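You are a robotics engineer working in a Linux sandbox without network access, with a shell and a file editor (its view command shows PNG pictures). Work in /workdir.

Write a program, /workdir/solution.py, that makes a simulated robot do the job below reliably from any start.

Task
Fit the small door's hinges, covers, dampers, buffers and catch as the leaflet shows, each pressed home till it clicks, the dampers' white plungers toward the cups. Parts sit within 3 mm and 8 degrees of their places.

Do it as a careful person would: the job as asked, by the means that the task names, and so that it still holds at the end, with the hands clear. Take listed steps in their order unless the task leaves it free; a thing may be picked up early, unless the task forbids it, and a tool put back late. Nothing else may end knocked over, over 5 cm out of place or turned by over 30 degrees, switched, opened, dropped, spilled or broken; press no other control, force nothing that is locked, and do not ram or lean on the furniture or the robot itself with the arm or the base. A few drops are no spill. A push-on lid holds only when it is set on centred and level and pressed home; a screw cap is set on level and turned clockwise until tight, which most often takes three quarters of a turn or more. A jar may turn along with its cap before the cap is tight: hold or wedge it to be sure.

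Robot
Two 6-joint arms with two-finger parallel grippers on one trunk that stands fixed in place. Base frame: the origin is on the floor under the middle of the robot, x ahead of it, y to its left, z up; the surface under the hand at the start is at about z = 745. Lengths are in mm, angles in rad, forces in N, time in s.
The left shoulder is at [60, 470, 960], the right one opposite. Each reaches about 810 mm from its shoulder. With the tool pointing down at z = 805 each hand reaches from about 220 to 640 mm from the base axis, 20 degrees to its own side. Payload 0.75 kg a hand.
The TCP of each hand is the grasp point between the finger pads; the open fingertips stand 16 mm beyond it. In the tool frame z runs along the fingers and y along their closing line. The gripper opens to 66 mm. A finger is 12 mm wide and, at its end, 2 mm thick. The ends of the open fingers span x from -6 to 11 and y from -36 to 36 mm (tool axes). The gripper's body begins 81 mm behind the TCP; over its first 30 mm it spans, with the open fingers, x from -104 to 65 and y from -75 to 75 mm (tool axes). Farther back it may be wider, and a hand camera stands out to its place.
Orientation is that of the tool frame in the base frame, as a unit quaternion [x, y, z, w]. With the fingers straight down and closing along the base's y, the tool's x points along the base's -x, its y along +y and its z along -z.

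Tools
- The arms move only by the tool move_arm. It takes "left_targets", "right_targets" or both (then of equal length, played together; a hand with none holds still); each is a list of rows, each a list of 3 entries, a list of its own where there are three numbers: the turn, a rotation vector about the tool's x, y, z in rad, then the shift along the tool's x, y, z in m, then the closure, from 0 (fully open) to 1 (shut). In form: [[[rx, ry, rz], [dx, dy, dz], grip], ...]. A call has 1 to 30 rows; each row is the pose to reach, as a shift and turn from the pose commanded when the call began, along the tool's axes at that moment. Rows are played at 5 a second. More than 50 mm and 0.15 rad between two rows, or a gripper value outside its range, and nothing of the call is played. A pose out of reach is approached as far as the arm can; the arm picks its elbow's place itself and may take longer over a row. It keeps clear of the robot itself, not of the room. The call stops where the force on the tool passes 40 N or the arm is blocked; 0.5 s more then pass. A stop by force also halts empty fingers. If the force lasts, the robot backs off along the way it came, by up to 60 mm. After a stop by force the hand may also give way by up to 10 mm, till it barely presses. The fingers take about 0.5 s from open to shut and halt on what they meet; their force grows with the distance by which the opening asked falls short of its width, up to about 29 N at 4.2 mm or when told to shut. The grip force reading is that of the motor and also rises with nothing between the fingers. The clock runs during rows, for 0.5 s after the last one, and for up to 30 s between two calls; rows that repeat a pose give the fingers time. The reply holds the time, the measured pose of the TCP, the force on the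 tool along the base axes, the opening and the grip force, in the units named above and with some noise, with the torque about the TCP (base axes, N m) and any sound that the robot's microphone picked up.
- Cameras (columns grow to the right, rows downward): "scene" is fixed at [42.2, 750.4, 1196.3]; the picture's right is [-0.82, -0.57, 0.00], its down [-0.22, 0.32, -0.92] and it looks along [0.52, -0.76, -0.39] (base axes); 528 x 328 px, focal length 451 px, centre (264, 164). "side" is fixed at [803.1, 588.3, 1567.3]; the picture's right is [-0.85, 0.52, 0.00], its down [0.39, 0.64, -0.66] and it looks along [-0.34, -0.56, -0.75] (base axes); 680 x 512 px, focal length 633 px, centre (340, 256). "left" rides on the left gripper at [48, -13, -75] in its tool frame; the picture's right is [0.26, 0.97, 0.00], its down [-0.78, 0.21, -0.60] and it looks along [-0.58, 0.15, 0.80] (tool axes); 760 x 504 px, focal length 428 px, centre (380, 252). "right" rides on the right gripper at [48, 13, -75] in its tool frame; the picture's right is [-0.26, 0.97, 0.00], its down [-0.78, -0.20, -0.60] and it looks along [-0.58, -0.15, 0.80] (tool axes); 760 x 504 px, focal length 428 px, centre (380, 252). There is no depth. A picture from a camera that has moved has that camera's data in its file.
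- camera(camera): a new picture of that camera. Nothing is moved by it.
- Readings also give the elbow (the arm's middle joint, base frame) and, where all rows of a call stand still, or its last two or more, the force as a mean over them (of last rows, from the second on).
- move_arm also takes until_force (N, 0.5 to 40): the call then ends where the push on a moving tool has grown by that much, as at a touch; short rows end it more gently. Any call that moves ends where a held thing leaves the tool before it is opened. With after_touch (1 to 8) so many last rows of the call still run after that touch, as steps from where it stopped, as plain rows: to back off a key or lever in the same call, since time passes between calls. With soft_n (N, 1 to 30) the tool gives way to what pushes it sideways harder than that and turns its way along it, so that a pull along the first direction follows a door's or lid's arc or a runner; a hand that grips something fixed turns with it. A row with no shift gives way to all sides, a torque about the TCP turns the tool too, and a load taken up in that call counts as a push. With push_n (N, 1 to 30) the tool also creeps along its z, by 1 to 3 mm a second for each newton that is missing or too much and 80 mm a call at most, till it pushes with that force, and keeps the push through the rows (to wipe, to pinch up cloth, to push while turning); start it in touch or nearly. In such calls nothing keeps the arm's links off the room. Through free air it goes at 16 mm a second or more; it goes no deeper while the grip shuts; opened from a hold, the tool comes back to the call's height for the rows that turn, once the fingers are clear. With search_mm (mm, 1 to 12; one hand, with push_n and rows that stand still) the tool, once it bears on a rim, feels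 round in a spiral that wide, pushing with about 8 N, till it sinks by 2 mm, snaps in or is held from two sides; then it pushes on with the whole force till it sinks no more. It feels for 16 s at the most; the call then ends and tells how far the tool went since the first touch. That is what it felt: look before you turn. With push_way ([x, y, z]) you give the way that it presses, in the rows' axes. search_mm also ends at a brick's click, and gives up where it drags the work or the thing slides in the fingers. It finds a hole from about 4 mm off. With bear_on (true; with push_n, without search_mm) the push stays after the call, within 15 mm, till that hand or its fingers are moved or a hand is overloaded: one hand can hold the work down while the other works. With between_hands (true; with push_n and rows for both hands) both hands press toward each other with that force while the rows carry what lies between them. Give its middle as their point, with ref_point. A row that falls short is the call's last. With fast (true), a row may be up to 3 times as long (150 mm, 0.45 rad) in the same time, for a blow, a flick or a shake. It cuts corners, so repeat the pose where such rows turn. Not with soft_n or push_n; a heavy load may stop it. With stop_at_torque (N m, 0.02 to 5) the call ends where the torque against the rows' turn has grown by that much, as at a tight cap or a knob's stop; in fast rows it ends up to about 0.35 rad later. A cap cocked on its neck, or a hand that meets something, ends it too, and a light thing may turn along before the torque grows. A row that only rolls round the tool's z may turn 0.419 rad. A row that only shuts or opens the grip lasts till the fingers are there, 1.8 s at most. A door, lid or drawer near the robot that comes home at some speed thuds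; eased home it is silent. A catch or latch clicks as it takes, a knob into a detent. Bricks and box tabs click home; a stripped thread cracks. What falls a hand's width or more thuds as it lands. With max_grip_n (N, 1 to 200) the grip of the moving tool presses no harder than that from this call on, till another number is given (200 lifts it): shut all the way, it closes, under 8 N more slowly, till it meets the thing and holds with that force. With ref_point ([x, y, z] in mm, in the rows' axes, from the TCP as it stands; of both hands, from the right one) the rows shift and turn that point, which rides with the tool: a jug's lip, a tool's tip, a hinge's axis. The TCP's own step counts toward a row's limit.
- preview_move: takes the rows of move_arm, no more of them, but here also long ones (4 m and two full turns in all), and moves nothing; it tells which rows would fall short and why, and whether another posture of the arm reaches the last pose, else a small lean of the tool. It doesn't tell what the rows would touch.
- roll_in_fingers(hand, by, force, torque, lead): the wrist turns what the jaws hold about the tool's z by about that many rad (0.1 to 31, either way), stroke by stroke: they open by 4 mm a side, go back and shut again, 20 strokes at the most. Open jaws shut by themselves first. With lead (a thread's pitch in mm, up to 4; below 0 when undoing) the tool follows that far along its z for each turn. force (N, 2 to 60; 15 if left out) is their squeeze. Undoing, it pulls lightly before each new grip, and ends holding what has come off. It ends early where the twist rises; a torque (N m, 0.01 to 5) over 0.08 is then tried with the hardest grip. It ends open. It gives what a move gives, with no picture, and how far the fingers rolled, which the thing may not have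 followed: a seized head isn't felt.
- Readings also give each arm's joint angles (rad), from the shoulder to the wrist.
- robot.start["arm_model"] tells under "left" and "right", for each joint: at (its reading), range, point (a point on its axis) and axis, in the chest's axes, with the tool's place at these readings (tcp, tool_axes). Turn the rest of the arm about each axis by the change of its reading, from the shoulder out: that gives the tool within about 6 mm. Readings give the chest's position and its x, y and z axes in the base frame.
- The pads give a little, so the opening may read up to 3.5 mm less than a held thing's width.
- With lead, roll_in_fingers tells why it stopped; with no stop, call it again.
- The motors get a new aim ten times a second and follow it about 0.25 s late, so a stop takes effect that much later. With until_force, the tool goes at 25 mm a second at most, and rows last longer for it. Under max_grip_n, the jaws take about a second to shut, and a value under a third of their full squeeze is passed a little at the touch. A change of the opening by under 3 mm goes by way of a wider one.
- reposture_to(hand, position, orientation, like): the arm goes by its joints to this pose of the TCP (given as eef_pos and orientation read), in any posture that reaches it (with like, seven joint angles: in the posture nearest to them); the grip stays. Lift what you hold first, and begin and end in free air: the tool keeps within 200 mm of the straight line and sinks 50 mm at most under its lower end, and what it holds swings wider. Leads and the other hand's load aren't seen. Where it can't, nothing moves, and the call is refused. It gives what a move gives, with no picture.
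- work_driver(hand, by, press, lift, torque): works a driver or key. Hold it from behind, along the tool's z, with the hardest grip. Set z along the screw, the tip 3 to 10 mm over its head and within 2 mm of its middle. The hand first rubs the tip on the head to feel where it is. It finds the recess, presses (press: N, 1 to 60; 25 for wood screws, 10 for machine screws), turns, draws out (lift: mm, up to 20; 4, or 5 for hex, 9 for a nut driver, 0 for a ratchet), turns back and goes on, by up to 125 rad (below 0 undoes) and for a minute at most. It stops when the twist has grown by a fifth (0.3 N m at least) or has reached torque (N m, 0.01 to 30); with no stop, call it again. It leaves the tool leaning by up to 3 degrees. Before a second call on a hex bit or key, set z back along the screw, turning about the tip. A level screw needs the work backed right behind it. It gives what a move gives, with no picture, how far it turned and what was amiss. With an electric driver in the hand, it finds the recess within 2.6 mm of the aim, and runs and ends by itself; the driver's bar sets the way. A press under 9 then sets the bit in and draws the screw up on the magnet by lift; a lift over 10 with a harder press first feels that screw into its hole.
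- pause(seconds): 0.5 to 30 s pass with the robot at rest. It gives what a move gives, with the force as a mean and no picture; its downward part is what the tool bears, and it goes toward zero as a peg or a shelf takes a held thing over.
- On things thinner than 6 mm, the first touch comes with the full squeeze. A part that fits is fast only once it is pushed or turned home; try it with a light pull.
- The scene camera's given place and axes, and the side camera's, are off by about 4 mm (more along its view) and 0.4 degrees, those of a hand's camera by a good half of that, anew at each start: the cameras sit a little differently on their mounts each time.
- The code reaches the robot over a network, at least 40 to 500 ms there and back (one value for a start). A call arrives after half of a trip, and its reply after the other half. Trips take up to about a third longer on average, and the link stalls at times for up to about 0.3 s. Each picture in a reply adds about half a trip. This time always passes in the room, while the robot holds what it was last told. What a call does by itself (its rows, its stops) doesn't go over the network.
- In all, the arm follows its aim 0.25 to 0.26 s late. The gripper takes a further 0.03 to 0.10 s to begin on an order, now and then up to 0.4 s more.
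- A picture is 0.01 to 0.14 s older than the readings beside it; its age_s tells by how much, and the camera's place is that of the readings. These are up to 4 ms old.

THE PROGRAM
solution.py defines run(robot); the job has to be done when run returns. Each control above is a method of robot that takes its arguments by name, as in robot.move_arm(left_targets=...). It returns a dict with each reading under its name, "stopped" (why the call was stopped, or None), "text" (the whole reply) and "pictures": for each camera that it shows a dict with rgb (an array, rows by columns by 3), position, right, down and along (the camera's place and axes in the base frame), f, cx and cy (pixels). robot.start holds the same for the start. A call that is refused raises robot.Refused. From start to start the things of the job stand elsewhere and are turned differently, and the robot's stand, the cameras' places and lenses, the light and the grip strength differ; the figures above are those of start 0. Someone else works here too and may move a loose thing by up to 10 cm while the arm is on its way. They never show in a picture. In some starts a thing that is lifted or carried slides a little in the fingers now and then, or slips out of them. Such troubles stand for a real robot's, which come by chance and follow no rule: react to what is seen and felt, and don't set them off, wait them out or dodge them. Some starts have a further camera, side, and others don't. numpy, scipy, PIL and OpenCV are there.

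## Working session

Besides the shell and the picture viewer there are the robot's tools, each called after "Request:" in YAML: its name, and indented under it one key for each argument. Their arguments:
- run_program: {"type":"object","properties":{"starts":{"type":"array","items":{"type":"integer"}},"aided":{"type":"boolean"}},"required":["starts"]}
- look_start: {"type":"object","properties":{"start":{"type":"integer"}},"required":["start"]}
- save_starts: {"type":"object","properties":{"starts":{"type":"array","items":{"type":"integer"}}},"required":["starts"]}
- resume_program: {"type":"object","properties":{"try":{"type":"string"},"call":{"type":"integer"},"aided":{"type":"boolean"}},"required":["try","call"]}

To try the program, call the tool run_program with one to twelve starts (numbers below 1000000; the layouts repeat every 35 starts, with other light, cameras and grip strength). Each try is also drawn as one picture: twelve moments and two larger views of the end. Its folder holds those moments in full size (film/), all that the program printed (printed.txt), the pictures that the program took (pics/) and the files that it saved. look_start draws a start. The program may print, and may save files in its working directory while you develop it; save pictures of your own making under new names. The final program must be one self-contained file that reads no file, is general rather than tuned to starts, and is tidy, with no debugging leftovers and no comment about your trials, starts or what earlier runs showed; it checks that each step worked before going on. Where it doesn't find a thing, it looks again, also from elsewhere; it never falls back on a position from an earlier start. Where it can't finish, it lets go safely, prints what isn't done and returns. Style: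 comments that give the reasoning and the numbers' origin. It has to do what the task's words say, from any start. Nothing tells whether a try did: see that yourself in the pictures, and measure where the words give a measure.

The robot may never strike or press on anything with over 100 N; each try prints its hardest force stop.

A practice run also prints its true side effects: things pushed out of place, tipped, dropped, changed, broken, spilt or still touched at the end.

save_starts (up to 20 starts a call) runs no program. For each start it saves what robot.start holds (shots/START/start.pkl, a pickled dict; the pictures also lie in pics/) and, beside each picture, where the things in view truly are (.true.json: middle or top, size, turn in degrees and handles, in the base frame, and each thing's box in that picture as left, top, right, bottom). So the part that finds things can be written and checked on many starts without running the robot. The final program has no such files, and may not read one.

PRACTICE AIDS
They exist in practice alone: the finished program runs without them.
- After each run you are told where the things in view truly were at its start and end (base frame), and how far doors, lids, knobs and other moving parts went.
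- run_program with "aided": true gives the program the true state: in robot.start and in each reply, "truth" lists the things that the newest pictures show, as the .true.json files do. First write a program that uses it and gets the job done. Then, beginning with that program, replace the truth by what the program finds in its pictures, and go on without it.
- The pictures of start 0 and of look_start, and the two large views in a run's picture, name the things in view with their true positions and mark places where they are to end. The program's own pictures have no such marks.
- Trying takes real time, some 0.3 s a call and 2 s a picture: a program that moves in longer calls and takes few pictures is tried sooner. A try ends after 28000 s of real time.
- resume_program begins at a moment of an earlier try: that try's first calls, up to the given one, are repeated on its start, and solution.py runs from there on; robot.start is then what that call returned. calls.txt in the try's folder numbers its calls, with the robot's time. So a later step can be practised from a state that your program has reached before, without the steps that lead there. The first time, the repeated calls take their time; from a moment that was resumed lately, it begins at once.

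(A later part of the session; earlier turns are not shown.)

```bash
cd /workdir; cat src/_head.txt src/a_geom.py src/b_models.py
```

```text
"""Fits the small door's hinges, covers, dampers, buffers and catch, in the leaflet's order.

The fixed cameras find the jig. From then on, every picture from a hand is located on the jig's
edges, which also teaches each arm how far its readings are off. A survey finds the loose parts.
For each seat, a planner picks the part, the arm and the grasp, with stops on the table where a
part has to be turned over or handed across. The part is measured in the fingers, steered into
its seat and pressed till it clicks; one that has not clicked is pressed with the shut fingertips.
Each step is checked, and after a setback the hands are freed and the part is looked for anew.

Lengths are in mm and forces in N; poses are 4 x 4 matrices in the jig's frame unless said otherwise.
"""
import contextlib
import itertools

import cv2
import numpy as np
from scipy.spatial import ConvexHull

HANDS = ('left', 'right')
X, Y, Z = np.eye(3)


# ---------------------------------------------------------------- geometry

def rot(vector):
    return cv2.Rodrigues(np.array(vector, float))[0]


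def turn(axis, degrees):
    return rot(np.asarray(axis) * np.radians(degrees))


def rotvec(R):
    return cv2.Rodrigues(np.ascontiguousarray(R))[0].ravel()


def pose(R=np.eye(3), p=(0, 0, 0)):
    T = np.eye(4)
    T[:3, :3], T[:3, 3] = R, p
    return T


def shift(*p):
    return pose(p=np.ravel(p))


def inv(T):
    return pose(T[:3, :3].T, -T[:3, :3].T @ T[:3, 3])


def twist(x):
    """Pose from six numbers: a rotation vector, then a shift."""
    return pose(rot(x[:3]), x[3:])


def untwist(T):
    return np.r_[rotvec(T[:3, :3]), T[:3, 3]]


def adjoint(T):
    """Carries a small twist from T's own frame into its parent frame."""
    A = np.zeros((6, 6))
    A[:3, :3] = A[3:, 3:] = T[:3, :3]
    A[3:, :3] = np.cross(T[:3, 3], T[:3, :3].T).T
    return A


def apply(T, points):
    """Carries points by a pose, or by each of a stack of poses."""
    return points @ np.swapaxes(T[..., :3, :3], -1, -2) + (T[:3, 3] if T.ndim == 2 else T[..., None, :3, 3])


def norm(v):
    return np.sqrt(np.square(v).sum(-1))


def unit(v):
    return v / np.maximum(norm(v), 1e-9)[..., None]


def angle(a, b):
    return np.degrees(np.arccos(np.clip(unit(a) @ unit(b), -1, 1)))


def spread(degrees, mm):
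    """Covariance of a twist; each argument is one number or three."""
    return np.diag(np.r_[np.radians(degrees) * np.ones(3), mm * np.ones(3)] ** 2)


def frame(z, x):
    """Rotation with this z axis and its x axis as near to x as can be."""
    z = unit(np.array(z, float))
    y = unit(np.cross(z, x))
    return np.c_[np.cross(y, z), y, z]


def box(x0, x1, y0, y1, z0, z1):
    return np.array(list(itertools.product((x0, x1), (y0, y1), (z0, z1))), float)


def circle(x, y, z, r, n):
    a = np.arange(n) * 2 * np.pi / n
    return np.c_[x + r * np.cos(a), y + r * np.sin(a), np.full(n, z)]


def sphere(n):
    """n evenly spread directions."""
    z, a = np.linspace(1, -1, 2 * n + 1)[1::2], np.arange(n) * np.pi * (3 - 5 ** .5)
    return np.c_[np.sqrt(1 - z * z) * np.cos(a), np.sqrt(1 - z * z) * np.sin(a), z]


def lathe(x, y, profile, n=32):
    return np.vstack([circle(x, y, z, r, n) for r, z in profile])


def rounded(x0, x1, y0, y1, z0, z1, r, flat=False):
    """Corner points of a box with rounded edges (flat: only the upright ones)."""
    ways = [(1, 0, 0), (0, 1, 0), (1, 1, 0), (2.4, 1, 0), (1, 2.4, 0)]
    if not flat:
        ways += [(0, 0, 1), (1, 0, 1), (0, 1, 1), (1, 1, 1), (2.4, 0, 1), (1, 0, 2.4), (0, 1, 2.4), (0, 2.4, 1)]
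    low, high = np.array([[x0, y0, z0], [x1, y1, z1]], float)
    half = (high - low) / 2 - [r, r, 0 if flat else r] + r * unit(np.array(ways, float))
    return np.vstack([(low + high) / 2 + sign * half for sign in box(-1, 1, -1, 1, -1, 1)])


class Shape:
    """Convex solids, and the edges that a camera sees on them.

    An edge sample is a row of 13: its point, its step along the edge, the way
    toward its brighter side (or 0), the side it is seen from (or 0), its weight.
    """

    def __init__(self):
        self.solids, self.planes, self.outlined = [], [], []
        self.marks = np.zeros((0, 13))

    def solid(self, points, outlined=False):
        hull = ConvexHull(points)
        distinct = np.unique(hull.equations.round(3), axis=0, return_index=True)[1]
        self.solids.append(points[hull.vertices])
        self.planes.append(hull.equations[distinct])
        if outlined:
            self.outlined.append(self.solids[-1])

    def line(self, a, b, bright=(0, 0, 0), seen=(0, 0, 0), step=2.5, weight=1.):
        a, b = np.array(a, float), np.array(b, float)
        n = max(2, int(norm(b - a) / step))
        points = a + (np.arange(n)[:, None] + .5) / n * (b - a)
        rest = np.tile(np.r_[(b - a) / n, bright, seen, weight], (n, 1))
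        self.marks = np.r_[self.marks, np.c_[points, rest]]

    def ring(self, x, y, z, r, bright=1):
        n = int(8 + 1.8 * r)
        out = circle(0, 0, 0, 1, n)
        along = np.cross(Z, out) * 2 * np.pi * r / n
        self.marks = np.r_[self.marks, np.c_[out * r + [x, y, z], along, out * bright, 0 * out, np.ones(n)]]

    def skin(self):
        """Points under 1 mm apart on the solids' surfaces."""
        found = []
        for corners, planes in zip(self.solids, self.planes):
            sides = [np.linspace(a, b, int((b - a) / .9) + 2) for a, b in zip(corners.min(0), corners.max(0))]
            grid = np.stack(np.meshgrid(*sides), -1).reshape(-1, 3)
            depth = -(grid @ planes[:, :3].T + planes[:, 3]).max(1)
            found.append(grid[(depth > -.2) & (depth < .7)])
        return np.vstack(found)

    def hides(self, points, eye, slack=.25):
        """Which sight lines from the points to the eye pass through a solid."""
        hidden = np.zeros(len(points), bool)
        ray = eye - points
        length2 = np.square(ray).sum(1)
        for corners, planes in zip(self.solids, self.planes):
            middle = corners.mean(0)
            t = np.clip(((middle - points) * ray).sum(1) / length2, 0, 1)
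            near = norm(points + t[:, None] * ray - middle) < norm(corners - middle).max()
            i = np.nonzero(near & ~hidden)[0]
            if len(i):
                rate = ray[i] @ planes[:, :3].T + 1e-9
                t = -(points[i] @ planes[:, :3].T + planes[:, 3] + slack) / rate
                hidden[i] = np.where(rate < 0, t, 0).max(1, initial=0) < np.where(rate > 0, t, 1).min(1)
        return hidden

    def edges(self, T, focal, spacing):
        """Edge samples for the shape at pose T in a camera's frame."""
        eye = inv(T)[:3, 3]
        rows = [self.marks[((eye - self.marks[:, :3]) * self.marks[:, 9:12]).sum(1) >= 0]]
        for corners in self.outlined:
            seen = apply(T, corners)
            if seen[:, 2].min() < 8:
                continue
            flat = focal * seen[:, :2] / seen[:, 2:]
            first = cv2.convexHull(flat.astype('f4'), returnPoints=False)[:, 0]
            second = np.roll(first, -1)
            length = norm(flat[second] - flat[first])
            ends = np.r_[0, np.cumsum(length)]
            n = max(8, int(ends[-1] / spacing))
            at = (np.arange(n) + .5) * ends[-1] / n
            j = np.searchsorted(ends, at) - 1
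            way = (corners[second[j]] - corners[first[j]]) / length[j, None]
            points = corners[first[j]] + way * (at - ends[j])[:, None]
            rows.append(np.c_[points, way * ends[-1] / n, np.zeros((n, 6)), np.ones(n)])
        return np.vstack(rows)


# ------------------------------------------------------------------ models
# All sizes were measured from hand-camera pictures. The jig's frame has its
# origin in the middle of the door's top, x away from the robot and z up.

TABLE, BOARD = -31., -19.
CUP_X, CUP_Y = -72.5, 110.
JIG_BLOCKS = [(-95, 95, -180, 180, 0), (59, 89, -260, -230, -7)] + [
    (x0, x1, side * y - half, side * y + half, top) for side in (-1, 1) for x0, x1, y, half, top in (
        (-94, -42.1, 245, 36, -6),            # hinge nest
        (-145.6, -134.2, 245, 8, 6),          # rest for the hinge's arm
        (-107.7, -68.3, 325, 8.3, -8),        # damper rail
        (-20, 3.8, 325, 12, -9))]             # buffer block
BOARD_BOX = (-172, 105.4, -359.4, 359.4, TABLE, BOARD)
JIG_BOXES = [b[:4] + (BOARD, b[4]) for b in JIG_BLOCKS] + [BOARD_BOX] + [
    (*sorted((sx * 61, sx * 103.7)), *sorted((sy * 146, sy * 190.7)), BOARD, -9.2)   # corner blocks
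    for sx in (-1, 1) for sy in (-1, 1)] + [
    (12, 22, y - 24, y + 24, BOARD, -9.8) for y in (-245, 245)]                      # cover rails
# x, distance from the middle line, top and radius; the catch's block (x = 74) is on the right side only.
JIG_HOLES = [(CUP_X, CUP_Y, 0, 17.5), (-63, 87.5, 0, 4.1), (-63, 132.5, 0, 4.1), (73, 155, 0, 3.7), (73, 0, 0, 5.6),
             (-68.1, 245, -6, 18.1), (-58.6, 222.5, -6, 4.75), (-58.6, 267.5, -6, 4.75), (-8.1, 325, -9, 4.2),
             (74, 245, -7, 6.2)]
# The holes that a part may lie in: x, y, radius and floor.
WIDE_HOLES = [(CUP_X, CUP_Y, 17.5, -12.5), (-68.1, 245, 18.1, BOARD)]


def jig_shape():
    shape = Shape()
    for size in JIG_BOXES:
        shape.solid(box(*size))

    def rim(x0, x1, y0, y1, z):
        corners = np.array([[x0, y0, z], [x1, y0, z], [x1, y1, z], [x0, y1, z]], float)
        return [(a, b, np.cross(unit(b - a), Z)) for a, b in zip(corners, np.roll(corners, -1, 0))]

    for block in JIG_BLOCKS:
        for a, b, out in rim(*block):
            shape.line(a, b, -out, step=3)
    for a, b, out in rim(*BOARD_BOX[:4], BOARD):
        shape.line(a, b, out, -out, 6, .5)
        shape.line(a, b, -out, out, 6, .5)
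    for a, b, out in rim(-42.8, 42.8, -128, 128, 0):      # the door's sunk panel
        shape.line(a, b, out, -out, 4, .5)
    for x, y, z, r in JIG_HOLES:
        for side in {y, -y} if x != 74 else {-y}:
            shape.ring(x, side, z, r)
    for s in (-1, 1):
        for t in (-1, 1):
            corner = [t * 103.7, s * 190.7, -9.2]
            shape.line([t * 103.7, s * 146, -9.2], corner, -t * X)
            shape.line([t * 61, s * 190.7, -9.2], corner, -s * Y)
    return shape


JIG = jig_shape()
FINGER_TIP = 15.      # how far the fingers reach along the tool's z
NIP = np.array([3.6, 0, FINGER_TIP])      # the middle of the fingertips


def finger_section(z):
    """A finger is a wedge: its x range, and its inner and outer y, at this tool z."""
    back = FINGER_TIP - z
    return -1.4 - .355 * back, 8.6 + .198 * back, -.26 + .1 * back, 1.57 + .45 * back


def finger_shape(opening):
    shape = Shape()
    for s in (-1, 1):
        def corners(z):
            x0, x1, inner, outer = finger_section(z)
            return np.array([[x, s * (opening / 2 + y), z] for y in (inner, outer) for x in (x0, x1)])

        tip, root = corners(FINGER_TIP), corners(-37)
        shape.solid(np.r_[tip, corners(-62)])
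        shape.solid(lathe(17.5, -52, [(11, s * (opening / 2 + y)) for y in (5, 30)], 12)[:, [0, 2, 1]])
        shape.line(tip[0], tip[1], Z, step=1)
        shape.line(tip[1], tip[3], Z)
        shape.line(tip[0], root[0], -X, -s * Y, 1.8)
        shape.line(tip[3], root[3], s * Y, step=1.8)
        shape.line(tip[1], root[1], seen=-s * Y, weight=.5)
        for x in (9.27, -9.77):       # the window in the inner face
            shape.line([2.5, s * (opening / 2 + 1.5), -2.8], [x, root[0, 1], -37], seen=-s * Y, weight=.5)
    return shape


def leaflet_shape():
    """The card's outline and printed grid; its frame lies in its face, at the middle of its foot."""
    shape = Shape()
    for s in (-1, 1):
        for y, low, high in ((210, 5, 307), (201, 14, 275), (100.5, 14, 275), (0, 14, 275)):
            for t in (-1, 1):
                shape.line([0, t * y, low], [0, t * y, high], s * Y, step=10)
        for half, z in ((210, 5), (201, 14), (201, 144.5), (201, 275), (210, 307)):
            shape.line([0, -half, z], [0, half, z], s * Z, step=10)
    return shape


class Kind:
    """A kind of part. Its frame has z up and z = 0 where it bears on its seat.

    rests are the directions that point up when it lies still; depth is how far it enters its seat;
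    plain is the share of its outline that pictures show at the least (the hinge mirrors its surroundings);
    tint is its colour against the board's (see View.tints), and how much that varies.
    """

    def __init__(self, name, solids, rings, rests, depth, tint, plain=.7, axial=False):
        self.name, self.depth, self.plain, self.axial = name, depth, plain, axial
        self.tint, self.tint_spread = np.array(tint)
        self.shape = Shape()
        for points in solids:
            self.shape.solid(points, outlined=True)
        for ring in rings:
            self.shape.ring(*ring)
        self.corners, self.skin = np.vstack(self.shape.solids), self.shape.skin()
        self.middle = (self.corners.min(0) + self.corners.max(0)) / 2
        self.radius = norm(self.corners - self.middle).max()
        self.rests = unit(np.array(rests, float))
        # The attitudes that a search tries: the usual rests, and all others 15 degrees apart.
        ups = [turn(Y, tilt)[2] for tilt in range(15, 180, 15)] if axial else sphere(180)
        self.turns = np.array([turn(Z, yaw) @ frame(up, [1, .01, .02]).T
                               for up in np.r_[self.rests, ups] for yaw in range(0, 360, 15)])
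        self.templates = None

    def outlines(self, directions):
        """For each direction of view: 64 edge points about the middle, and their tangents."""
        ways = sphere(240)
        if self.templates is None:
            self.templates = []
            for way in ways:
                T = inv(pose(frame(-way, [1, .01, .02]), self.middle + 250 * way))
                rows = self.shape.edges(T, 250, self.radius / 25)
                rows = rows[~self.shape.hides(rows[:, :3], inv(T)[:3, 3])]
                length = np.cumsum(norm(np.cross(rows[:, 3:6], way)))
                self.templates.append(rows[np.searchsorted(length, (np.arange(64) + .5) / 64 * length[-1]), :6])
            self.templates = np.array(self.templates) - np.r_[self.middle, 0, 0, 0]
        rows = self.templates[(directions @ ways.T).argmax(1)]
        return rows[..., :3], rows[..., 3:]


# The hinge's origin is the middle of its cup; its arm runs toward -x.
HINGE = Kind(
    'hinge',
    [lathe(0, 0, [(16.5, -11.5), (17.3, -10), (17.3, 0)]), rounded(1.1, 17.55, -31, 31, 0, 1.5, 4.6, flat=True),
     rounded(-77.8, -6.85, -8.85, 8.85, 12, 25.8, 1.5), rounded(-10, -3, -6, 6, -5, 21, 2.5)] +
    [lathe(9.5, y, [(2.9, -10.4), (3.9, -8.4), (3.9, 0)], 16) for y in (-22.5, 22.5)],
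    [(9.5, -22.5, 1.5, 3.25), (9.5, 22.5, 1.5, 3.25), (-70.5, 0, 25.8, 4.15, 0), (-20.5, 0, 25.8, 4.15, 0)],
    [(.36, 0, .93), (0, 0, 1), (.52, 0, .86)], 11.5, [(-.09, .1, .13), (.06, .07, .2)], .55)
# The cover has a lip under each end and under one long side, which hook over the hinge's flange.
COVER = Kind(
    'cover',
    [rounded(-8.35, 8.35, -33.85, 33.85, 0, 5.6, 1.8), box(6.3, 8.4, -32, 32, -1.5, .3)] +
    [box(-8.4, 8.4, s * 31.9, s * 34, -1.5, .3) for s in (-1, 1)],
    [], [Z, -Z], 1.5, [(-.14, .22, -.3), (.04, .05, .12)])
# The damper's plunger points along +x; two skirts clasp the hinge's arm.
DAMPER = Kind(
    'damper',
    [rounded(-20, 20, -12.2, 12.2, 0, 13.2, 3),
     lathe(0, 7.75, [(3.7, 19), (3.7, 31), (2.9, 32)], 16)[:, [2, 0, 1]]] +
    [np.array([[x, s * y, z] for x in (-13.8, 13.8)
               for y, z in ((12.2, 2), (12.2, -7.8), (10.6, -7.8), (9.5, -5.3), (9.5, 2))]) for s in (-1, 1)],
    [], [Z, -Z, Y, -Y, X], 7.8, [(-.14, .19, .18), (.04, .05, .18)])
BUFFER = Kind(
    'buffer',
    [lathe(0, 0, [(6.73, 0), (6.73, 8.1), (5.4, 9.5)]), lathe(0, 0, [(2.7, -8), (3.7, -6.7), (3.7, 0)], 20)],
    [], [Z, -Z, X], 8, [(.16, -.04, -.33), (.04, .05, .16)], axial=True)
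CATCH = Kind(
    'catch',
    [lathe(0, 0, [(10.25, 0), (10.25, 7.9)]), lathe(0, 0, [(7.5, 7.5), (7.5, 9)], 24),
     lathe(0, 0, [(4.7, -9.9), (5.65, -8.3), (5.65, 0)], 20)],
    [(0, 0, 9, 7.5, 0)], [Z, -Z, (.87, 0, .49), X], 9.9, [(.01, -.17, -.12), (.05, .11, .25)], axial=True)


class Seat:
    """Where a part belongs."""

    def __init__(self, kind, x, y, z):
        self.kind, self.pose, self.tries = kind, shift(x, y, z), 0
        self.name = ('the left ' if y > 0 else 'the right ' if y < 0 else 'the ') + kind.name


def seats():
    """In the leaflet's order. The cover's long lip lies beyond the flange; the damper sits between the arm's screws."""
    return [Seat(kind, x, side * y, z) for kind, x, y, z in (
        (HINGE, CUP_X, CUP_Y, .2), (COVER, CUP_X + 12.4, CUP_Y, 2), (DAMPER, CUP_X - 45.5, CUP_Y, 26.3),
        (BUFFER, 73, 155, 0)) for side in (1, -1)] + [Seat(CATCH, 73, 0, 0)]


def box_distance(points, boxes):
    """Signed distance from each point to the nearest of these boxes."""
    low, high = boxes[:, 0::2], boxes[:, 1::2]
    over = np.maximum(low - points[:, None], points[:, None] - high)
    return (norm(np.maximum(over, 0)) + np.minimum(over.max(2), 0)).min(1, initial=1e3)


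def jig_distance(points):
    """Signed distance from each point to the jig and the table; only the four wide holes count."""
    boxes = np.array(JIG_BOXES)
    near = ((boxes[:, 0::2] < points.max(0) + 15) & (boxes[:, 1::2] > points.min(0) - 15)).all(1)
    distance = np.minimum(box_distance(points, boxes[near]), points[:, 2] - TABLE)
    for x, y, r, floor in WIDE_HOLES:
        inside = r - np.hypot(points[:, 0] - x, np.abs(points[:, 1]) - y)
        distance = np.maximum(distance, np.minimum(inside, points[:, 2] - floor))
    return distance
```

```bash
cd /workdir; cat src/d_arm.py src/f_plan.py
```

```text
# -------------------------------------------------------------------- arms

class Setback(Exception):
    """A step did not go as planned; the hands are freed and the part is looked for anew."""


class NoWay(Setback):
    """A hand cannot get to a pose without passing too near something."""


def upright(lean=0., toward=0., roll=0.):
    """Tool pointing down, its tip leant toward this bearing, then rolled about itself (degrees)."""
    return turn(Z, toward) @ turn(Y, 180 - lean) @ turn(Z, roll)


class Arm:
    """One arm: its kinematics, what its camera has taught about them, and its moves.

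    Joint angles here are geometric ones, reckoned from the tool's reading:
    bearing, upper arm from the upright, elbow bend, forearm roll, wrist bend, tool roll.
    """

    AXES = (2, 1, 1, 2, 1, 2)
    # A joint's aim is where it would rest without friction: SAG (rad) beyond its command, for the arm's weight.
    # Friction leaves it DRAG behind its aim, whichever way it moves. Both were measured in slow sweeps.
    SAG = np.array([0, 18., 6., 0, 0, 0]) / 1000
    DRAG = np.array([2.5, 22., 6., 2.5, 3., 2.]) / 1000
    # N mm per rad, from pressing on the board: the shoulder gives most.
    STIFFNESS = np.array([300, 170, 400, 130, 130, 60]) * 1000.
    TOUCH = 4.      # N: in free air the upward force reads within 3 of zero
    # The unknowns: six joint offsets, the camera's twist on its mount, the arm's twist on its stand.
    DOUBT = np.r_[np.radians([2] * 6), np.radians([.3] * 3), [2.5] * 3, np.radians([.1, .1, .6]), [9] * 3]
    SCATTER = spread(.06, .25)       # what those unknowns leave unexplained in the camera's pose

    def __init__(self, cell, name, jig):
        self.cell, self.name, self.to_jig = cell, name, inv(jig)
        start = cell.robot.start
        model = start['arm_model'][name]
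        points = np.array([model['point'][i] for i in (1, 3, 5)] + [model['tcp']])
        self.shoulder = start['chest position'] + points[0] @ np.array(start['chest axes'])
        self.links = norm(np.diff(points, axis=0))
        crank = np.radians(angle(points[1] - points[0], Z)) - model['at'][1]
        self.stops = np.delete(model['range'], 2, 0) + np.array([0, crank, -crank, 0, 0, 0])[:, None] + [.002, -.002]
        self.limits = self.stops + [.06, -.06]
        self.limits[1, 1] += .06     # the far holes need all that the shoulder has
        self.limits[2, 0] = .33      # nearer to stretched, the arm falls short
        self.limits[4, 0] = .22      # the wrist stays clear of its singular, straight posture
        self.side = 1 if self.shoulder[1] > 0 else -1
        self.mount = inv(self.reading()) @ View(start['pictures'][name]).pose
        self.lens = self.mount       # the camera as the fingers see it; mount is how the joints see it
        self.sightings, self.errors, self.doubt = [], np.zeros(18), np.diag(self.DOUBT ** 2)
        self.grip, self.aim = 0., self.joints
        self.local = np.eye(4)       # what the last picture added to the unknowns' prediction
        self.load = self.hold = None      # the part in the fingers, and its pose in the tool's frame
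        self.tried = []                   # the poses at which it has taken, seated or poked a part

    def reading(self):
        x, y, z, w = unit(np.array(self.cell.reply[self.name + '_orientation'], float))
        half = np.arctan2(norm(np.array([x, y, z])), w)
        return pose(rot(2 * half * unit(np.array([x, y, z]))), self.cell.reply[self.name + '_eef_pos'])

    @property
    def joints(self):
        return self.inverse(self.reading())

    @property
    def opening(self):
        return self.cell.reply[self.name + '_opening']

    @property
    def force(self):
        return self.cell.reply.get(self.name + '_mean force') or self.cell.reply[self.name + '_force']

    def chain(self, joints):
        """The tool's pose in the base frame, and each joint's twist there."""
        R, p, twists = np.eye(3), self.shoulder, []
        for value, axis, link in zip(joints, self.AXES, (0, *self.links[:2], 0, 0, self.links[2])):
            a = R[:, axis]
            twists.append([*a, p[1] * a[2] - p[2] * a[1], p[2] * a[0] - p[0] * a[2], p[0] * a[1] - p[1] * a[0]])
            R = R @ rot(value * (Y if axis == 1 else Z))
            p = p + link * R[:, 2]
        return pose(R, p), np.array(twists).T

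    def inverse(self, T):
        """The joint angles for a pose of the tool in the base frame, or for a stack of poses."""
        upper, fore, hand = self.links
        wrist = T[..., :3, 3] - hand * T[..., :3, 2] - self.shoulder
        elbow = np.arccos(np.clip((norm(wrist) ** 2 - upper ** 2 - fore ** 2) / (2 * upper * fore), -1, 1))
        bearing = np.arctan2(wrist[..., 1], wrist[..., 0])
        rise = np.arctan2(norm(wrist[..., :2]), wrist[..., 2]) - np.arctan2(
            fore * np.sin(elbow), upper + fore * np.cos(elbow))
        across = np.stack([-np.sin(bearing), np.cos(bearing), 0 * bearing], -1)
        along = np.sin(rise + elbow)[..., None] * np.cross(across, Z) + np.cos(rise + elbow)[..., None] * Z
        M = np.stack([np.cross(across, along), across, along], -2) @ T[..., :3, :3]
        return np.stack([bearing, rise, elbow, np.arctan2(M[..., 1, 2], M[..., 0, 2]),
                         np.arccos(np.clip(M[..., 2, 2], -1, 1)), np.arctan2(M[..., 2, 1], -M[..., 2, 0])], -1)

    def camera(self, joints):
        """Where the camera truly is, in the jig's frame, and how that changes with the unknowns."""
        stand = twist(self.errors[12:])
        T, twists = self.chain(joints + self.errors[:6])
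        T = T @ self.mount @ twist(self.errors[6:12])
        camera = stand @ self.to_jig @ T
        return camera, np.c_[adjoint(inv(T)) @ twists, np.eye(6), adjoint(inv(camera))]

    def learn(self, joints, camera, doubt):
        """Refits the unknowns to all camera poses that pictures of the jig have given."""
        self.sightings.append((joints, camera, np.linalg.inv(doubt + self.SCATTER)))
        for _ in range(3 if len(self.sightings) < 12 else 1):
            normal, side = np.diag(self.DOUBT ** -2), -self.errors / self.DOUBT ** 2
            for joints, camera, information in self.sightings:
                expected, rates = self.camera(joints)
                error = untwist(inv(expected) @ camera)
                trust = 1 if len(self.sightings) < 6 else 1 / (1 + error @ information @ error / 30)
                normal = normal + trust * rates.T @ information @ rates
                side = side + trust * rates.T @ information @ error
            self.doubt = np.linalg.inv(normal)
            self.errors = self.errors + self.doubt @ side

    def rebase(self, T):
        """The jig has slid: T carries poses from its old frame into its new one."""
        stand = twist(self.errors[12:])
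        self.to_jig, self.local = inv(stand) @ T @ stand @ self.to_jig, np.eye(4)
        self.sightings = [(joints, T @ camera, information) for joints, camera, information in self.sightings]

    def tool(self, joints=None):
        """Where the fingers truly are, in the jig's frame."""
        return self.local @ self.camera(self.joints if joints is None else joints)[0] @ inv(self.lens)

    def solve(self, tool):
        """The joint readings that put the fingers there (one pose or a stack), in reach or not."""
        before = inv(self.local @ twist(self.errors[12:]) @ self.to_jig)
        after = self.lens @ inv(self.mount @ twist(self.errors[6:12]))
        return self.inverse(before @ tool @ after) - self.errors[:6]

    def room(self, joints):
        """How far (rad) the joints are from their nearest limit; below 0 is out of reach."""
        return np.minimum(joints - self.limits[:, 0], self.limits[:, 1] - joints).min(-1)

    def bearing(self, point):
        """Degrees from the shoulder to a point of the jig's frame."""
        way = point - apply(self.to_jig, self.shoulder)
        return np.degrees(np.arctan2(way[1], way[0]))

    def rates(self, point):
        """How the hand turns, and this point of it moves, with each joint (in the jig's axes)."""
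        T, twists = self.chain(self.joints + self.errors[:6])
        tool = self.tool()
        return adjoint(shift(-apply(tool, point)) @ tool @ inv(T)) @ twists

    def play(self, aims, grips=None):
        """Sends aims for the joints as rows of move_arm."""
        aims = np.clip(aims, *(self.stops.T + self.SAG))
        aims = [step for last, aim in zip([self.aim, *aims], aims) for step in self.between(last, aim, 48.)]
        grips = grips or [self.grip] * len(aims)
        for first in range(0, len(aims), 20):      # 20 rows turn by less than half a turn
            origin = inv(self.chain(self.aim - self.SAG)[0])
            steps = [untwist(origin @ self.chain(aim - self.SAG)[0]) for aim in aims[first:first + 20]]
            rows = [[s[:3].tolist(), (s[3:] / 1000).tolist(), float(g)] for s, g in zip(steps, grips[first:])]
            reply = self.cell.call('move_arm', **{self.name + '_targets': rows})
            self.aim, self.grip = aims[first + len(rows) - 1], rows[-1][2]
            if reply['stopped'] or 'out of reach' in reply['text']:
                self.aim = self.joints + self.SAG * bool(reply['stopped'])
                raise Setback(reply['stopped'] or 'the arm fell short')

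    def between(self, first, last, stride=45.):
        """Joint angles after first up to last, no more than stride mm and 0.13 rad apart."""
        for n in itertools.count(1):
            steps = np.linspace(first, last, n + 1)
            poses = [self.chain(joints)[0] for joints in steps]
            moves = np.array([untwist(inv(a) @ b) for a, b in zip(poses, poses[1:])])
            if norm(moves[:, 3:]).max() < stride and norm(moves[:, :3]).max() < .13:
                return list(steps[1:])

    def follow(self, path):
        """Moves along joint waypoints, leading each joint by its friction.

        At the end the lead is taken back, which stops the joints from creeping on.
        """
        joints, aims = self.joints, [self.aim]
        for waypoint in np.clip(path, *self.limits.T):
            last, lead = joints, self.DRAG * np.clip((waypoint - joints) / .002, -1, 1)
            if np.abs(waypoint - joints).max() > .05:      # all joints are to set out together
                aims += self.between(aims[-1], joints + lead + (waypoint - joints) * .05)
            aims += self.between(aims[-1], waypoint + lead)
            joints = waypoint
        self.play(aims[1:] + [aims[-1]] * 2 + [joints])
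        self.observe(last, 0)

    def observe(self, before, trail):
        """The true aim wanders by millimetres as the arm moves; in free air, how the joints followed tells where it is."""
        joints = self.joints
        if self.force[2] < self.TOUCH - 1:
            self.aim = joints + np.where(np.abs(joints - before) > .003 + .1 * self.DRAG,
                                         np.sign(joints - before) * self.DRAG * trail,
                                         np.clip(self.aim - joints, -self.DRAG, self.DRAG))

    def line(self, tool, step=8.):
        """Moves the fingers straight to this pose, step mm a row."""
        first = self.tool()
        way = untwist(inv(first) @ tool)
        n = int(max(norm(way[3:]) / step, norm(way[:3]) / .08)) + 1
        self.follow([self.solve(first @ twist(way * k / n)) for k in range(1, n + 1)])

    def relax(self):
        """Takes all lead and all push off the joints."""
        self.play(self.between(self.aim, self.joints, 8.))

    def steer(self, tool, point, down):
        """One small step of a point of the hand toward its place at this pose.

        It goes down by that many mm; with None, its height is corrected like the rest.
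        """
        joints, rates, now = self.joints, self.rates(point), self.tool()
        error = np.r_[rotvec(tool[:3, :3] @ now[:3, :3].T), apply(tool, point) - apply(now, point)]
        step = np.linalg.solve(rates, np.r_[np.zeros(5), -(down or 0)])
        # The shoulder has 25 mm of slack, and taking that up scatters the aim: it only ever feeds down,
        # and the other joints steer. A tilt counts only as it nears a degree.
        levers = np.maximum(norm(rates[3:].T), 20)
        weights = np.r_[np.minimum(12000 * np.abs(error[:3]), 200) + 10, 1, 1, down is None]
        ease = np.array([1, 0, .6, .6, 1, 1]) / levers
        steering = weights[:, None] * rates * ease
        step += .7 * ease * np.linalg.solve(steering.T @ steering + .015 * np.eye(6), steering.T @ (weights * error))
        slack = np.maximum(.75 * self.DRAG - np.sign(step) * (self.aim - joints), 0)
        worth = np.abs(step) * levers > .03 + .04 * slack * levers
        step /= max(np.abs(step).max() / .1, 1)      # near a straight wrist the step would grow beyond bounds
        self.play([self.aim + worth * (step + np.sign(step) * slack)])
        self.observe(joints, 1)

    def lower(self, tool, point=NIP, short=0., within=.6, level=None, slant=0 * Z):
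        """Feeds the hand down until it is short mm over this pose; False if it meets something first.

        The steps shrink on the way, and wait for the point (tool frame) to be within so many mm of its line.
        With a level, a hand that is too low by that many mm is raised again; without, 3 mm too low will do.
        The line is upright, or its last 20 mm go sideways by slant for each mm of height.
        """
        stalled, waited, moving = 0, 0, True
        tool = shift(0, 0, short) @ tool
        for _ in range(40):
            before = apply(self.tool(), point)
            error = before - apply(tool, point)
            left = error[2]
            astray = norm((error - slant * np.clip(left, 0, 20))[:2]) - within - .04 * waited
            self.cell.note('lower', self, left, error, rotvec(tool[:3, :3] @ self.tool()[:3, :3].T))
            if self.cell.heard or (-(level or 3) - .04 * waited < left < .5 and astray < 0) or (left < -3 and not level):
                return True
            if stalled > 6 or self.force[2] > self.TOUCH + 2 * moving:
                break
            down = np.clip(left / 2.5, 1, 6) * (left > .5 and astray < .4 * (left - 1.5) * (left > 1.5))
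            waited += not down
            self.steer(shift(slant * np.clip(left - down, 0, 20)) @ tool, point,
                       None if level and left < -level / 2 else down)
            moving = before[2] - apply(self.tool(), point)[2] > .25
            stalled = 0 if moving else stalled + bool(down)
        return False

    def press(self, point, most):
        """Presses this point of the hand straight down, 1.5 N more at a time, until a sound is heard or it is most N.

        Each joint's aim is moved by what that force asks of its spring, so that no push goes sideways.
        """
        sank = spent = depth = 0
        while not self.cell.heard and self.force[2] < most and spent < 2 * most + 15 and depth < 12:
            before, rates = apply(self.tool(), point)[2], self.rates(point)
            more = 1.5 if sank < .6 else .5
            aim = self.aim + np.linalg.solve(rates, [0, 0, 0, 0, 0, -sank]) - rates[5] * more / self.STIFFNESS
            self.play(self.between(self.aim, aim, 5.) + [aim] * 2)
            sank = max(before - apply(self.tool(), point)[2], 0)
            spent, depth = spent + more, depth + sank
            self.cell.note('press', self, spent, sank)

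    def set_grip(self, *openings):
        """Sets the fingers to these openings, one a row (0: squeeze), while the arm holds still."""
        self.play([self.aim] * len(openings), [float(np.clip(1 - opening / 66, 0, 1)) for opening in openings])

    def open_wide(self, least=30):
        """Fingers that are nearly shut hide most of the hand camera's picture."""
        if self.opening < least - 5:
            self.set_grip(least)

    def look(self, picture, hiding=()):
        """A picture from this hand, located on the jig. Take it right after a move."""
        view = View(picture)
        view.pose, rates = self.camera(self.joints)
        view.doubt = rates @ self.doubt @ rates.T + self.SCATTER
        view.paint(view.free, finger_shape(self.opening), inv(self.lens), 0, 7)
        outside = view.free.copy()
        for shape, T in hiding:
            view.paint(view.free, shape, inv(view.pose) @ T, 0, 4)
        matched, share, camera, information = view.locate(view.doubt)
        if (share < .72 or self.cell.shaken) and len(self.sightings) > 5:
            # The jig lies loose, and some 7 N slide it. Does the picture fit much better if it has slid?
            slide = adjoint(inv(view.pose))
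            slid = view.locate(view.doubt + slide @ spread([0, 0, 1.2], [7, 7, 0]) @ slide.T)
            self.cell.note('slid?', matched, share, slid[:2], view.pose @ inv(slid[2]))
            if slid[0] > (70 if self.cell.shaken else 1.2 * matched + 15) and slid[1] > .7:
                self.cell.jig_slid(twist(untwist(view.pose @ inv(slid[2])) * [0, 0, 1, 1, 1, 0]))
                view.pose = self.camera(self.joints)[0]
                matched, share, camera, information = view.locate(view.doubt)
        view.free, view.located = outside, matched > 25 and share > .5
        if view.located:
            # The fit leant on the prior: what the picture says by itself is worked back out of it.
            prior = np.linalg.inv(view.doubt)
            doubt = np.linalg.inv(information + prior / 100)
            alone = view.pose @ twist(doubt @ (information + prior) @ untwist(inv(view.pose) @ camera))
            if matched > 60:
                self.learn(self.joints, alone, doubt)
            view.pose, view.doubt = camera, np.linalg.inv(information + prior)
        self.local = view.pose @ inv(self.camera(self.joints)[0])
        self.cell.note('look', self, view, matched, share)
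        return view

    def find_fingers(self, picture):
        """Fits the camera's place on the hand to the open fingers in a picture."""
        view, shape = View(picture), finger_shape(self.opening)
        fits = [view.settle(shape, shift(offset) @ self.lens, self.mount, spread(.25, 2.5), (15, 15, 10, 6, 4, 2, 2))
                for offset in np.r_[box(-2, 2, -2, 2, -2, 2), np.zeros((1, 3))]]
        self.lens = max(fits, key=lambda fit: fit[0])[2]

    def sighting(self, R, target, distance, row):
        """The tool's pose, turned as R, whose camera has the target this far off, in that row of its picture."""
        line = self.lens[:3, :3] @ unit(np.array([0, row - 252, 428.]))
        return pose(R, target - R @ (self.lens[:3, 3] + distance * line))


# ---------------------------------------------------------------- planning

def finger_points(opening):
    points = []
    for back in np.r_[0:12:2, 12:30:3, 30:78:8]:
        x0, x1, inner, outer = finger_section(FINGER_TIP - back)
        points += [(x, opening / 2 + y, FINGER_TIP - back) for x in np.linspace(x0, x1, 5) for y in (inner, outer)]
    points = np.r_[points, [(x, opening / 2 + y, z) for x, z in ((28.5, -52), (20, -41)) for y in (5, 18, 30)]]
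    return np.r_[points, points * [1, -1, 1]]


# The gripper's body as the task gives it, the camera in front of it and the wrist behind it.
BODY = Shape()
for size in ((-104, 65, -75, 75, -111, -81), (40, 62, -25, 25, -81, -70), (-50, 45, -45, 45, -230, -111)):
    BODY.solid(box(*size))
BODY_POINTS = np.array([(x, y, -81) for x in np.linspace(-104, 65, 13) for y in np.linspace(-75, 75, 11)
                        if x in (-104, 65) or abs(y) == 75 or abs(y) < 1] +
                       list(np.vstack(BODY.solids)) + list(box(-104, 45, -45, 45, -150, -150)))


class Part:
    def __init__(self, kind, T):
        self.kind, self.pose = kind, T
        self.lost = self.fast = False      # not where it was last seen; snapped into a seat
        self.pokes = 0                     # how often it has been pressed since it was put down
        self.refusals = 0                  # how often it stood in its seat and could not be pressed home
        self.shifts = 0                    # how often it was to be moved out of another part's way

    @property
    def middle(self):
        return apply(self.pose, self.kind.middle)


class Relief:
    """Height map (1 mm cells) of the robot's platform, the jig, the leaflet and these parts."""

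    CORNER, SIZE = np.array([-450, -650]), np.array([900, 1300])

    def __init__(self, jig, leaflet, parts):
        heights = np.full(self.SIZE, TABLE, 'f4')
        x, y = np.ogrid[:self.SIZE[0], :self.SIZE[1]]
        x, y = x + self.CORNER[0], y + self.CORNER[1]
        # The robot's own platform and its arms' stands, as preview_move shows them.
        ahead, aside = (row[0] * x + row[1] * y + row[3] for row in jig[:2])
        heights[ahead < 236] = 850 - jig[2, 3]
        heights[(ahead < 225) & (np.abs(np.abs(aside) - 470) < 115)] = 970 - jig[2, 3]
        for x0, x1, y0, y1, _, top in JIG_BOXES:
            (i, j), (k, l) = np.round([[x0, y0], [x1, y1]] - self.CORNER).astype(int)
            heights[i:k + 1, j:l + 1] = np.maximum(heights[i:k + 1, j:l + 1], top)
        for hx, hy, r, floor in WIDE_HOLES:
            heights[np.hypot(x - hx, np.abs(y) - hy) < r - .5] = floor
        # The card, 8 mm larger all round for the doubt in its place, and its stand behind it.
        x, y = x - leaflet[0, 3], y - leaflet[1, 3]
        c, s = leaflet[1, 1], -leaflet[0, 1]
        behind, aside = c * x + s * y + 8, np.abs(c * y - s * x)
        heights = np.maximum(heights, TABLE + np.minimum(behind * 1.73, 275) * (aside < 218) * (behind < 225))
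        for part in parts:
            points = apply(part.pose, part.kind.skin)
            np.maximum.at(heights, self.cells(points), points[:, 2])
        self.widened = {0: heights.astype('f4')}

    def cells(self, points):
        cell = np.clip((points[..., :2] - self.CORNER + .5).astype(int), 0, self.SIZE - 1)
        return cell[..., 0], cell[..., 1]

    def gap(self, points, margin):
        """The least height of each set of points over all that lies within margin mm sideways."""
        if margin not in self.widened:
            form = cv2.MORPH_RECT if margin > 6 else cv2.MORPH_ELLIPSE
            self.widened[margin] = cv2.dilate(self.widened[0], cv2.getStructuringElement(form, (2 * margin + 1,) * 2))
        return (points[..., 2] - self.widened[margin][self.cells(points)]).min(-1)


class Grasps:
    """The ways to hold a kind of part: tool poses in its frame, with their widths and costs.

    A family gives the closing line, the width there, the point to pinch, how far
    the tips may reach past it, its cost, and the most that the tool may lean from
    the part's upright when seating it (None: only good for turning it over).
    """

    ASKEW = np.arange(-4, 5)      # in steps of 5 degrees

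    def __init__(self, *families):
        tools, rows, neighbours = [], [], []
        for across, width, point, depths, cost, most in families:
            order = np.arange(72 * 2 * len(depths))
            neighbours.append(len(tools) + np.array([np.roll(order, k * 2 * len(depths)) for k in self.ASKEW]))
            for pitch, flip, depth in itertools.product(np.arange(-180, 180, 5), (1, -1), depths):
                way = turn(across, pitch) @ (X if across[2] else -Z)
                R = frame(way, np.cross(flip * across, way))
                tools.append(pose(R, point + depth * way - R @ NIP))
                rows.append((width, cost + .3 * (max(depths) - depth), most is not None and abs(pitch) <= most))
        self.tools = np.array(tools)
        self.widths, self.costs, self.seating = np.array(rows).T
        self.neighbours = np.hstack(neighbours)      # the same grasps, swung by ASKEW about the closing line


GRASPS = {
    HINGE: Grasps((Y, 17.7, (-20, 0, 18), (4,), 0, 45), (Y, 17.7, (-34, 0, 18), (4,), 1, 45),
                  (Y, 17.7, (-55, 0, 18), (4,), 3, None), (Z, 13.8, (-38, 0, 19), (3,), 3, None)),
    COVER: Grasps(*[(X, 16.8, (0, y, 3.6), (-.8, 0, .8, 1.6), 0, 35) for y in (-20, 20)],
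                  *[(X, 16.8, (0, y, .6), (0, 1.5), 2, None) for y in (-20, 20)], (Z, 6.3, (0, 0, 2.4), (3,), 3, None)),
    DAMPER: Grasps((Y, 24.4, (0, 0, 6), (1, 4), 0, 55), (X, 52, (6, 0, 7.2), (1, 3), 2, None)),
    BUFFER: Grasps((Y, 13.5, (0, 0, 4.4), (1, 2, 3), 0, 55)),
    CATCH: Grasps((Y, 20.5, (0, 0, 4), (.5, 1.5, 2.5), 0, 55))}


# A loose part is light, so shutting fingers turn it till it lies flat on their pads: the hand
# may come skewed to it, about the tool's x or z. These are such skews, with their costs.
SKEWS = [(shift(NIP - 2 * Z) @ pose(turn(X, x) @ turn(Z, z)) @ shift(2 * Z - NIP), 3 + np.hypot(x, z) / 5)
         for x, z in ((15, 0), (-15, 0), (30, 0), (-30, 0), (0, 22), (0, -22), (18, 18), (18, -18), (-18, 18), (-18, -18))]


def likenesses(kind, T):
    """The poses that are as good as T."""
    if kind.axial and abs(T[2, 2]) < .99:      # begin with the y axis level
        T = pose(frame(T[:3, 2], Z), T[:3, 3])
    return np.array([T @ pose(turn(Z, yaw)) for yaw in range(0, 360 if kind.axial else 1, 10)])


def aligned(kind, seat, T):
    """Of the poses that a part may have in this seat, the one nearest to T."""
    if kind.axial:
        return pose(turn(unit(np.cross(T[:3, 2], Z)), angle(T[:3, 2], Z)) @ T[:3, :3], seat[:3, 3])
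    return seat


def posture_cost(arm, tools, least=.02):
    """What it costs the arm to hold the tool so (a stack of poses); infinite within least rad of its limits.

    The hand's height scatters by about 1 mm over the elbow's bend (rad), so a stretched arm costs more.
    So does a pose that was tried before: it would not be wanted again, had it worked.
    """
    joints = arm.solve(tools)
    room = arm.room(joints)
    lean = np.degrees(np.arccos(np.clip(-tools[..., 2, 2], -1, 1)))
    cost = (lean / 40) ** 2 + 1.5 * np.exp(-np.abs(room) / .12) + (.5 / np.maximum(joints[..., 2], .3)) ** 3
    for tried in arm.tried:
        cost += 2 * np.exp(-np.square((tools - tried)[..., :3, :] / [.6, .6, .6, 25]).sum((-1, -2)))
    return np.where((room > least) & (lean < 62 - 200 * least), cost, np.inf)


def crowding_cost(relief, tools, widths):
    """What it costs to have the hand there, shut and opened a little; infinite where it would touch."""
    cost = np.where(relief.gap(apply(tools, BODY_POINTS), 8) > 5, 0, np.inf)
    for width in np.unique(widths):
        i = np.nonzero((widths == width) & np.isfinite(cost))[0]
        points = apply(tools[i], finger_points(width + 4))
        for margin, gap, price in ((1, .7, np.inf), (1, 1.3, .4), (1, 2, .5), (3, .7, 2.5), (5, .7, 1)):
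            cost[i] += np.where(relief.gap(points, margin) < gap, price, 0)
    return cost


def grasp_costs(arm, kind, T, relief, wanted, skew):
    """For each wanted grasp of a part at T: its least cost, and the tool's pose for that."""
    grasps = GRASPS[kind]
    tools = likenesses(kind, T)[:, None] @ (grasps.tools @ skew)
    costs = np.full(tools.shape[:2], np.inf)
    i = np.nonzero((tools[..., 2, 2] < -.5) & (np.abs(tools[..., 2, 1]) < .84) & wanted)
    costs[i] = posture_cost(arm, tools[i]) + 6 * tools[i][:, 2, 1] ** 2
    i = np.nonzero(np.isfinite(costs))
    costs[i] += np.where(arm.room(arm.solve(shift(0, 0, 25) @ tools[i])) > 0, 0, np.inf)
    costs[i] += crowding_cost(relief, tools[i], grasps.widths[i[1]])
    return costs.min(0), tools[costs.argmin(0), np.arange(len(grasps.tools))]


def arm_balls(arm, joints):
    """Balls (middles in the jig's frame, radii) that contain the forearm and the hand."""
    tool = arm.tool(joints)
    hand = apply(tool, np.array([(0, 0, -5), (0, 0, -45), (0, 0, -105), (-70, 0, -105), (0, 0, -190)]))
    slope = np.sin(joints[1])
    elbow = apply(arm.to_jig, arm.shoulder + arm.links[0] * np.array(
        [slope * np.cos(joints[0]), slope * np.sin(joints[0]), np.cos(joints[1])]))
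    return np.r_[hand, np.linspace(hand[-1], elbow, 5)[1:]], np.array([40, 60, 85, 50, 55, 50, 50, 50, 55])


def balls_gap(first, second):
    return (norm(first[0][:, None] - second[0]) - first[1][:, None] - second[1]).min()
```

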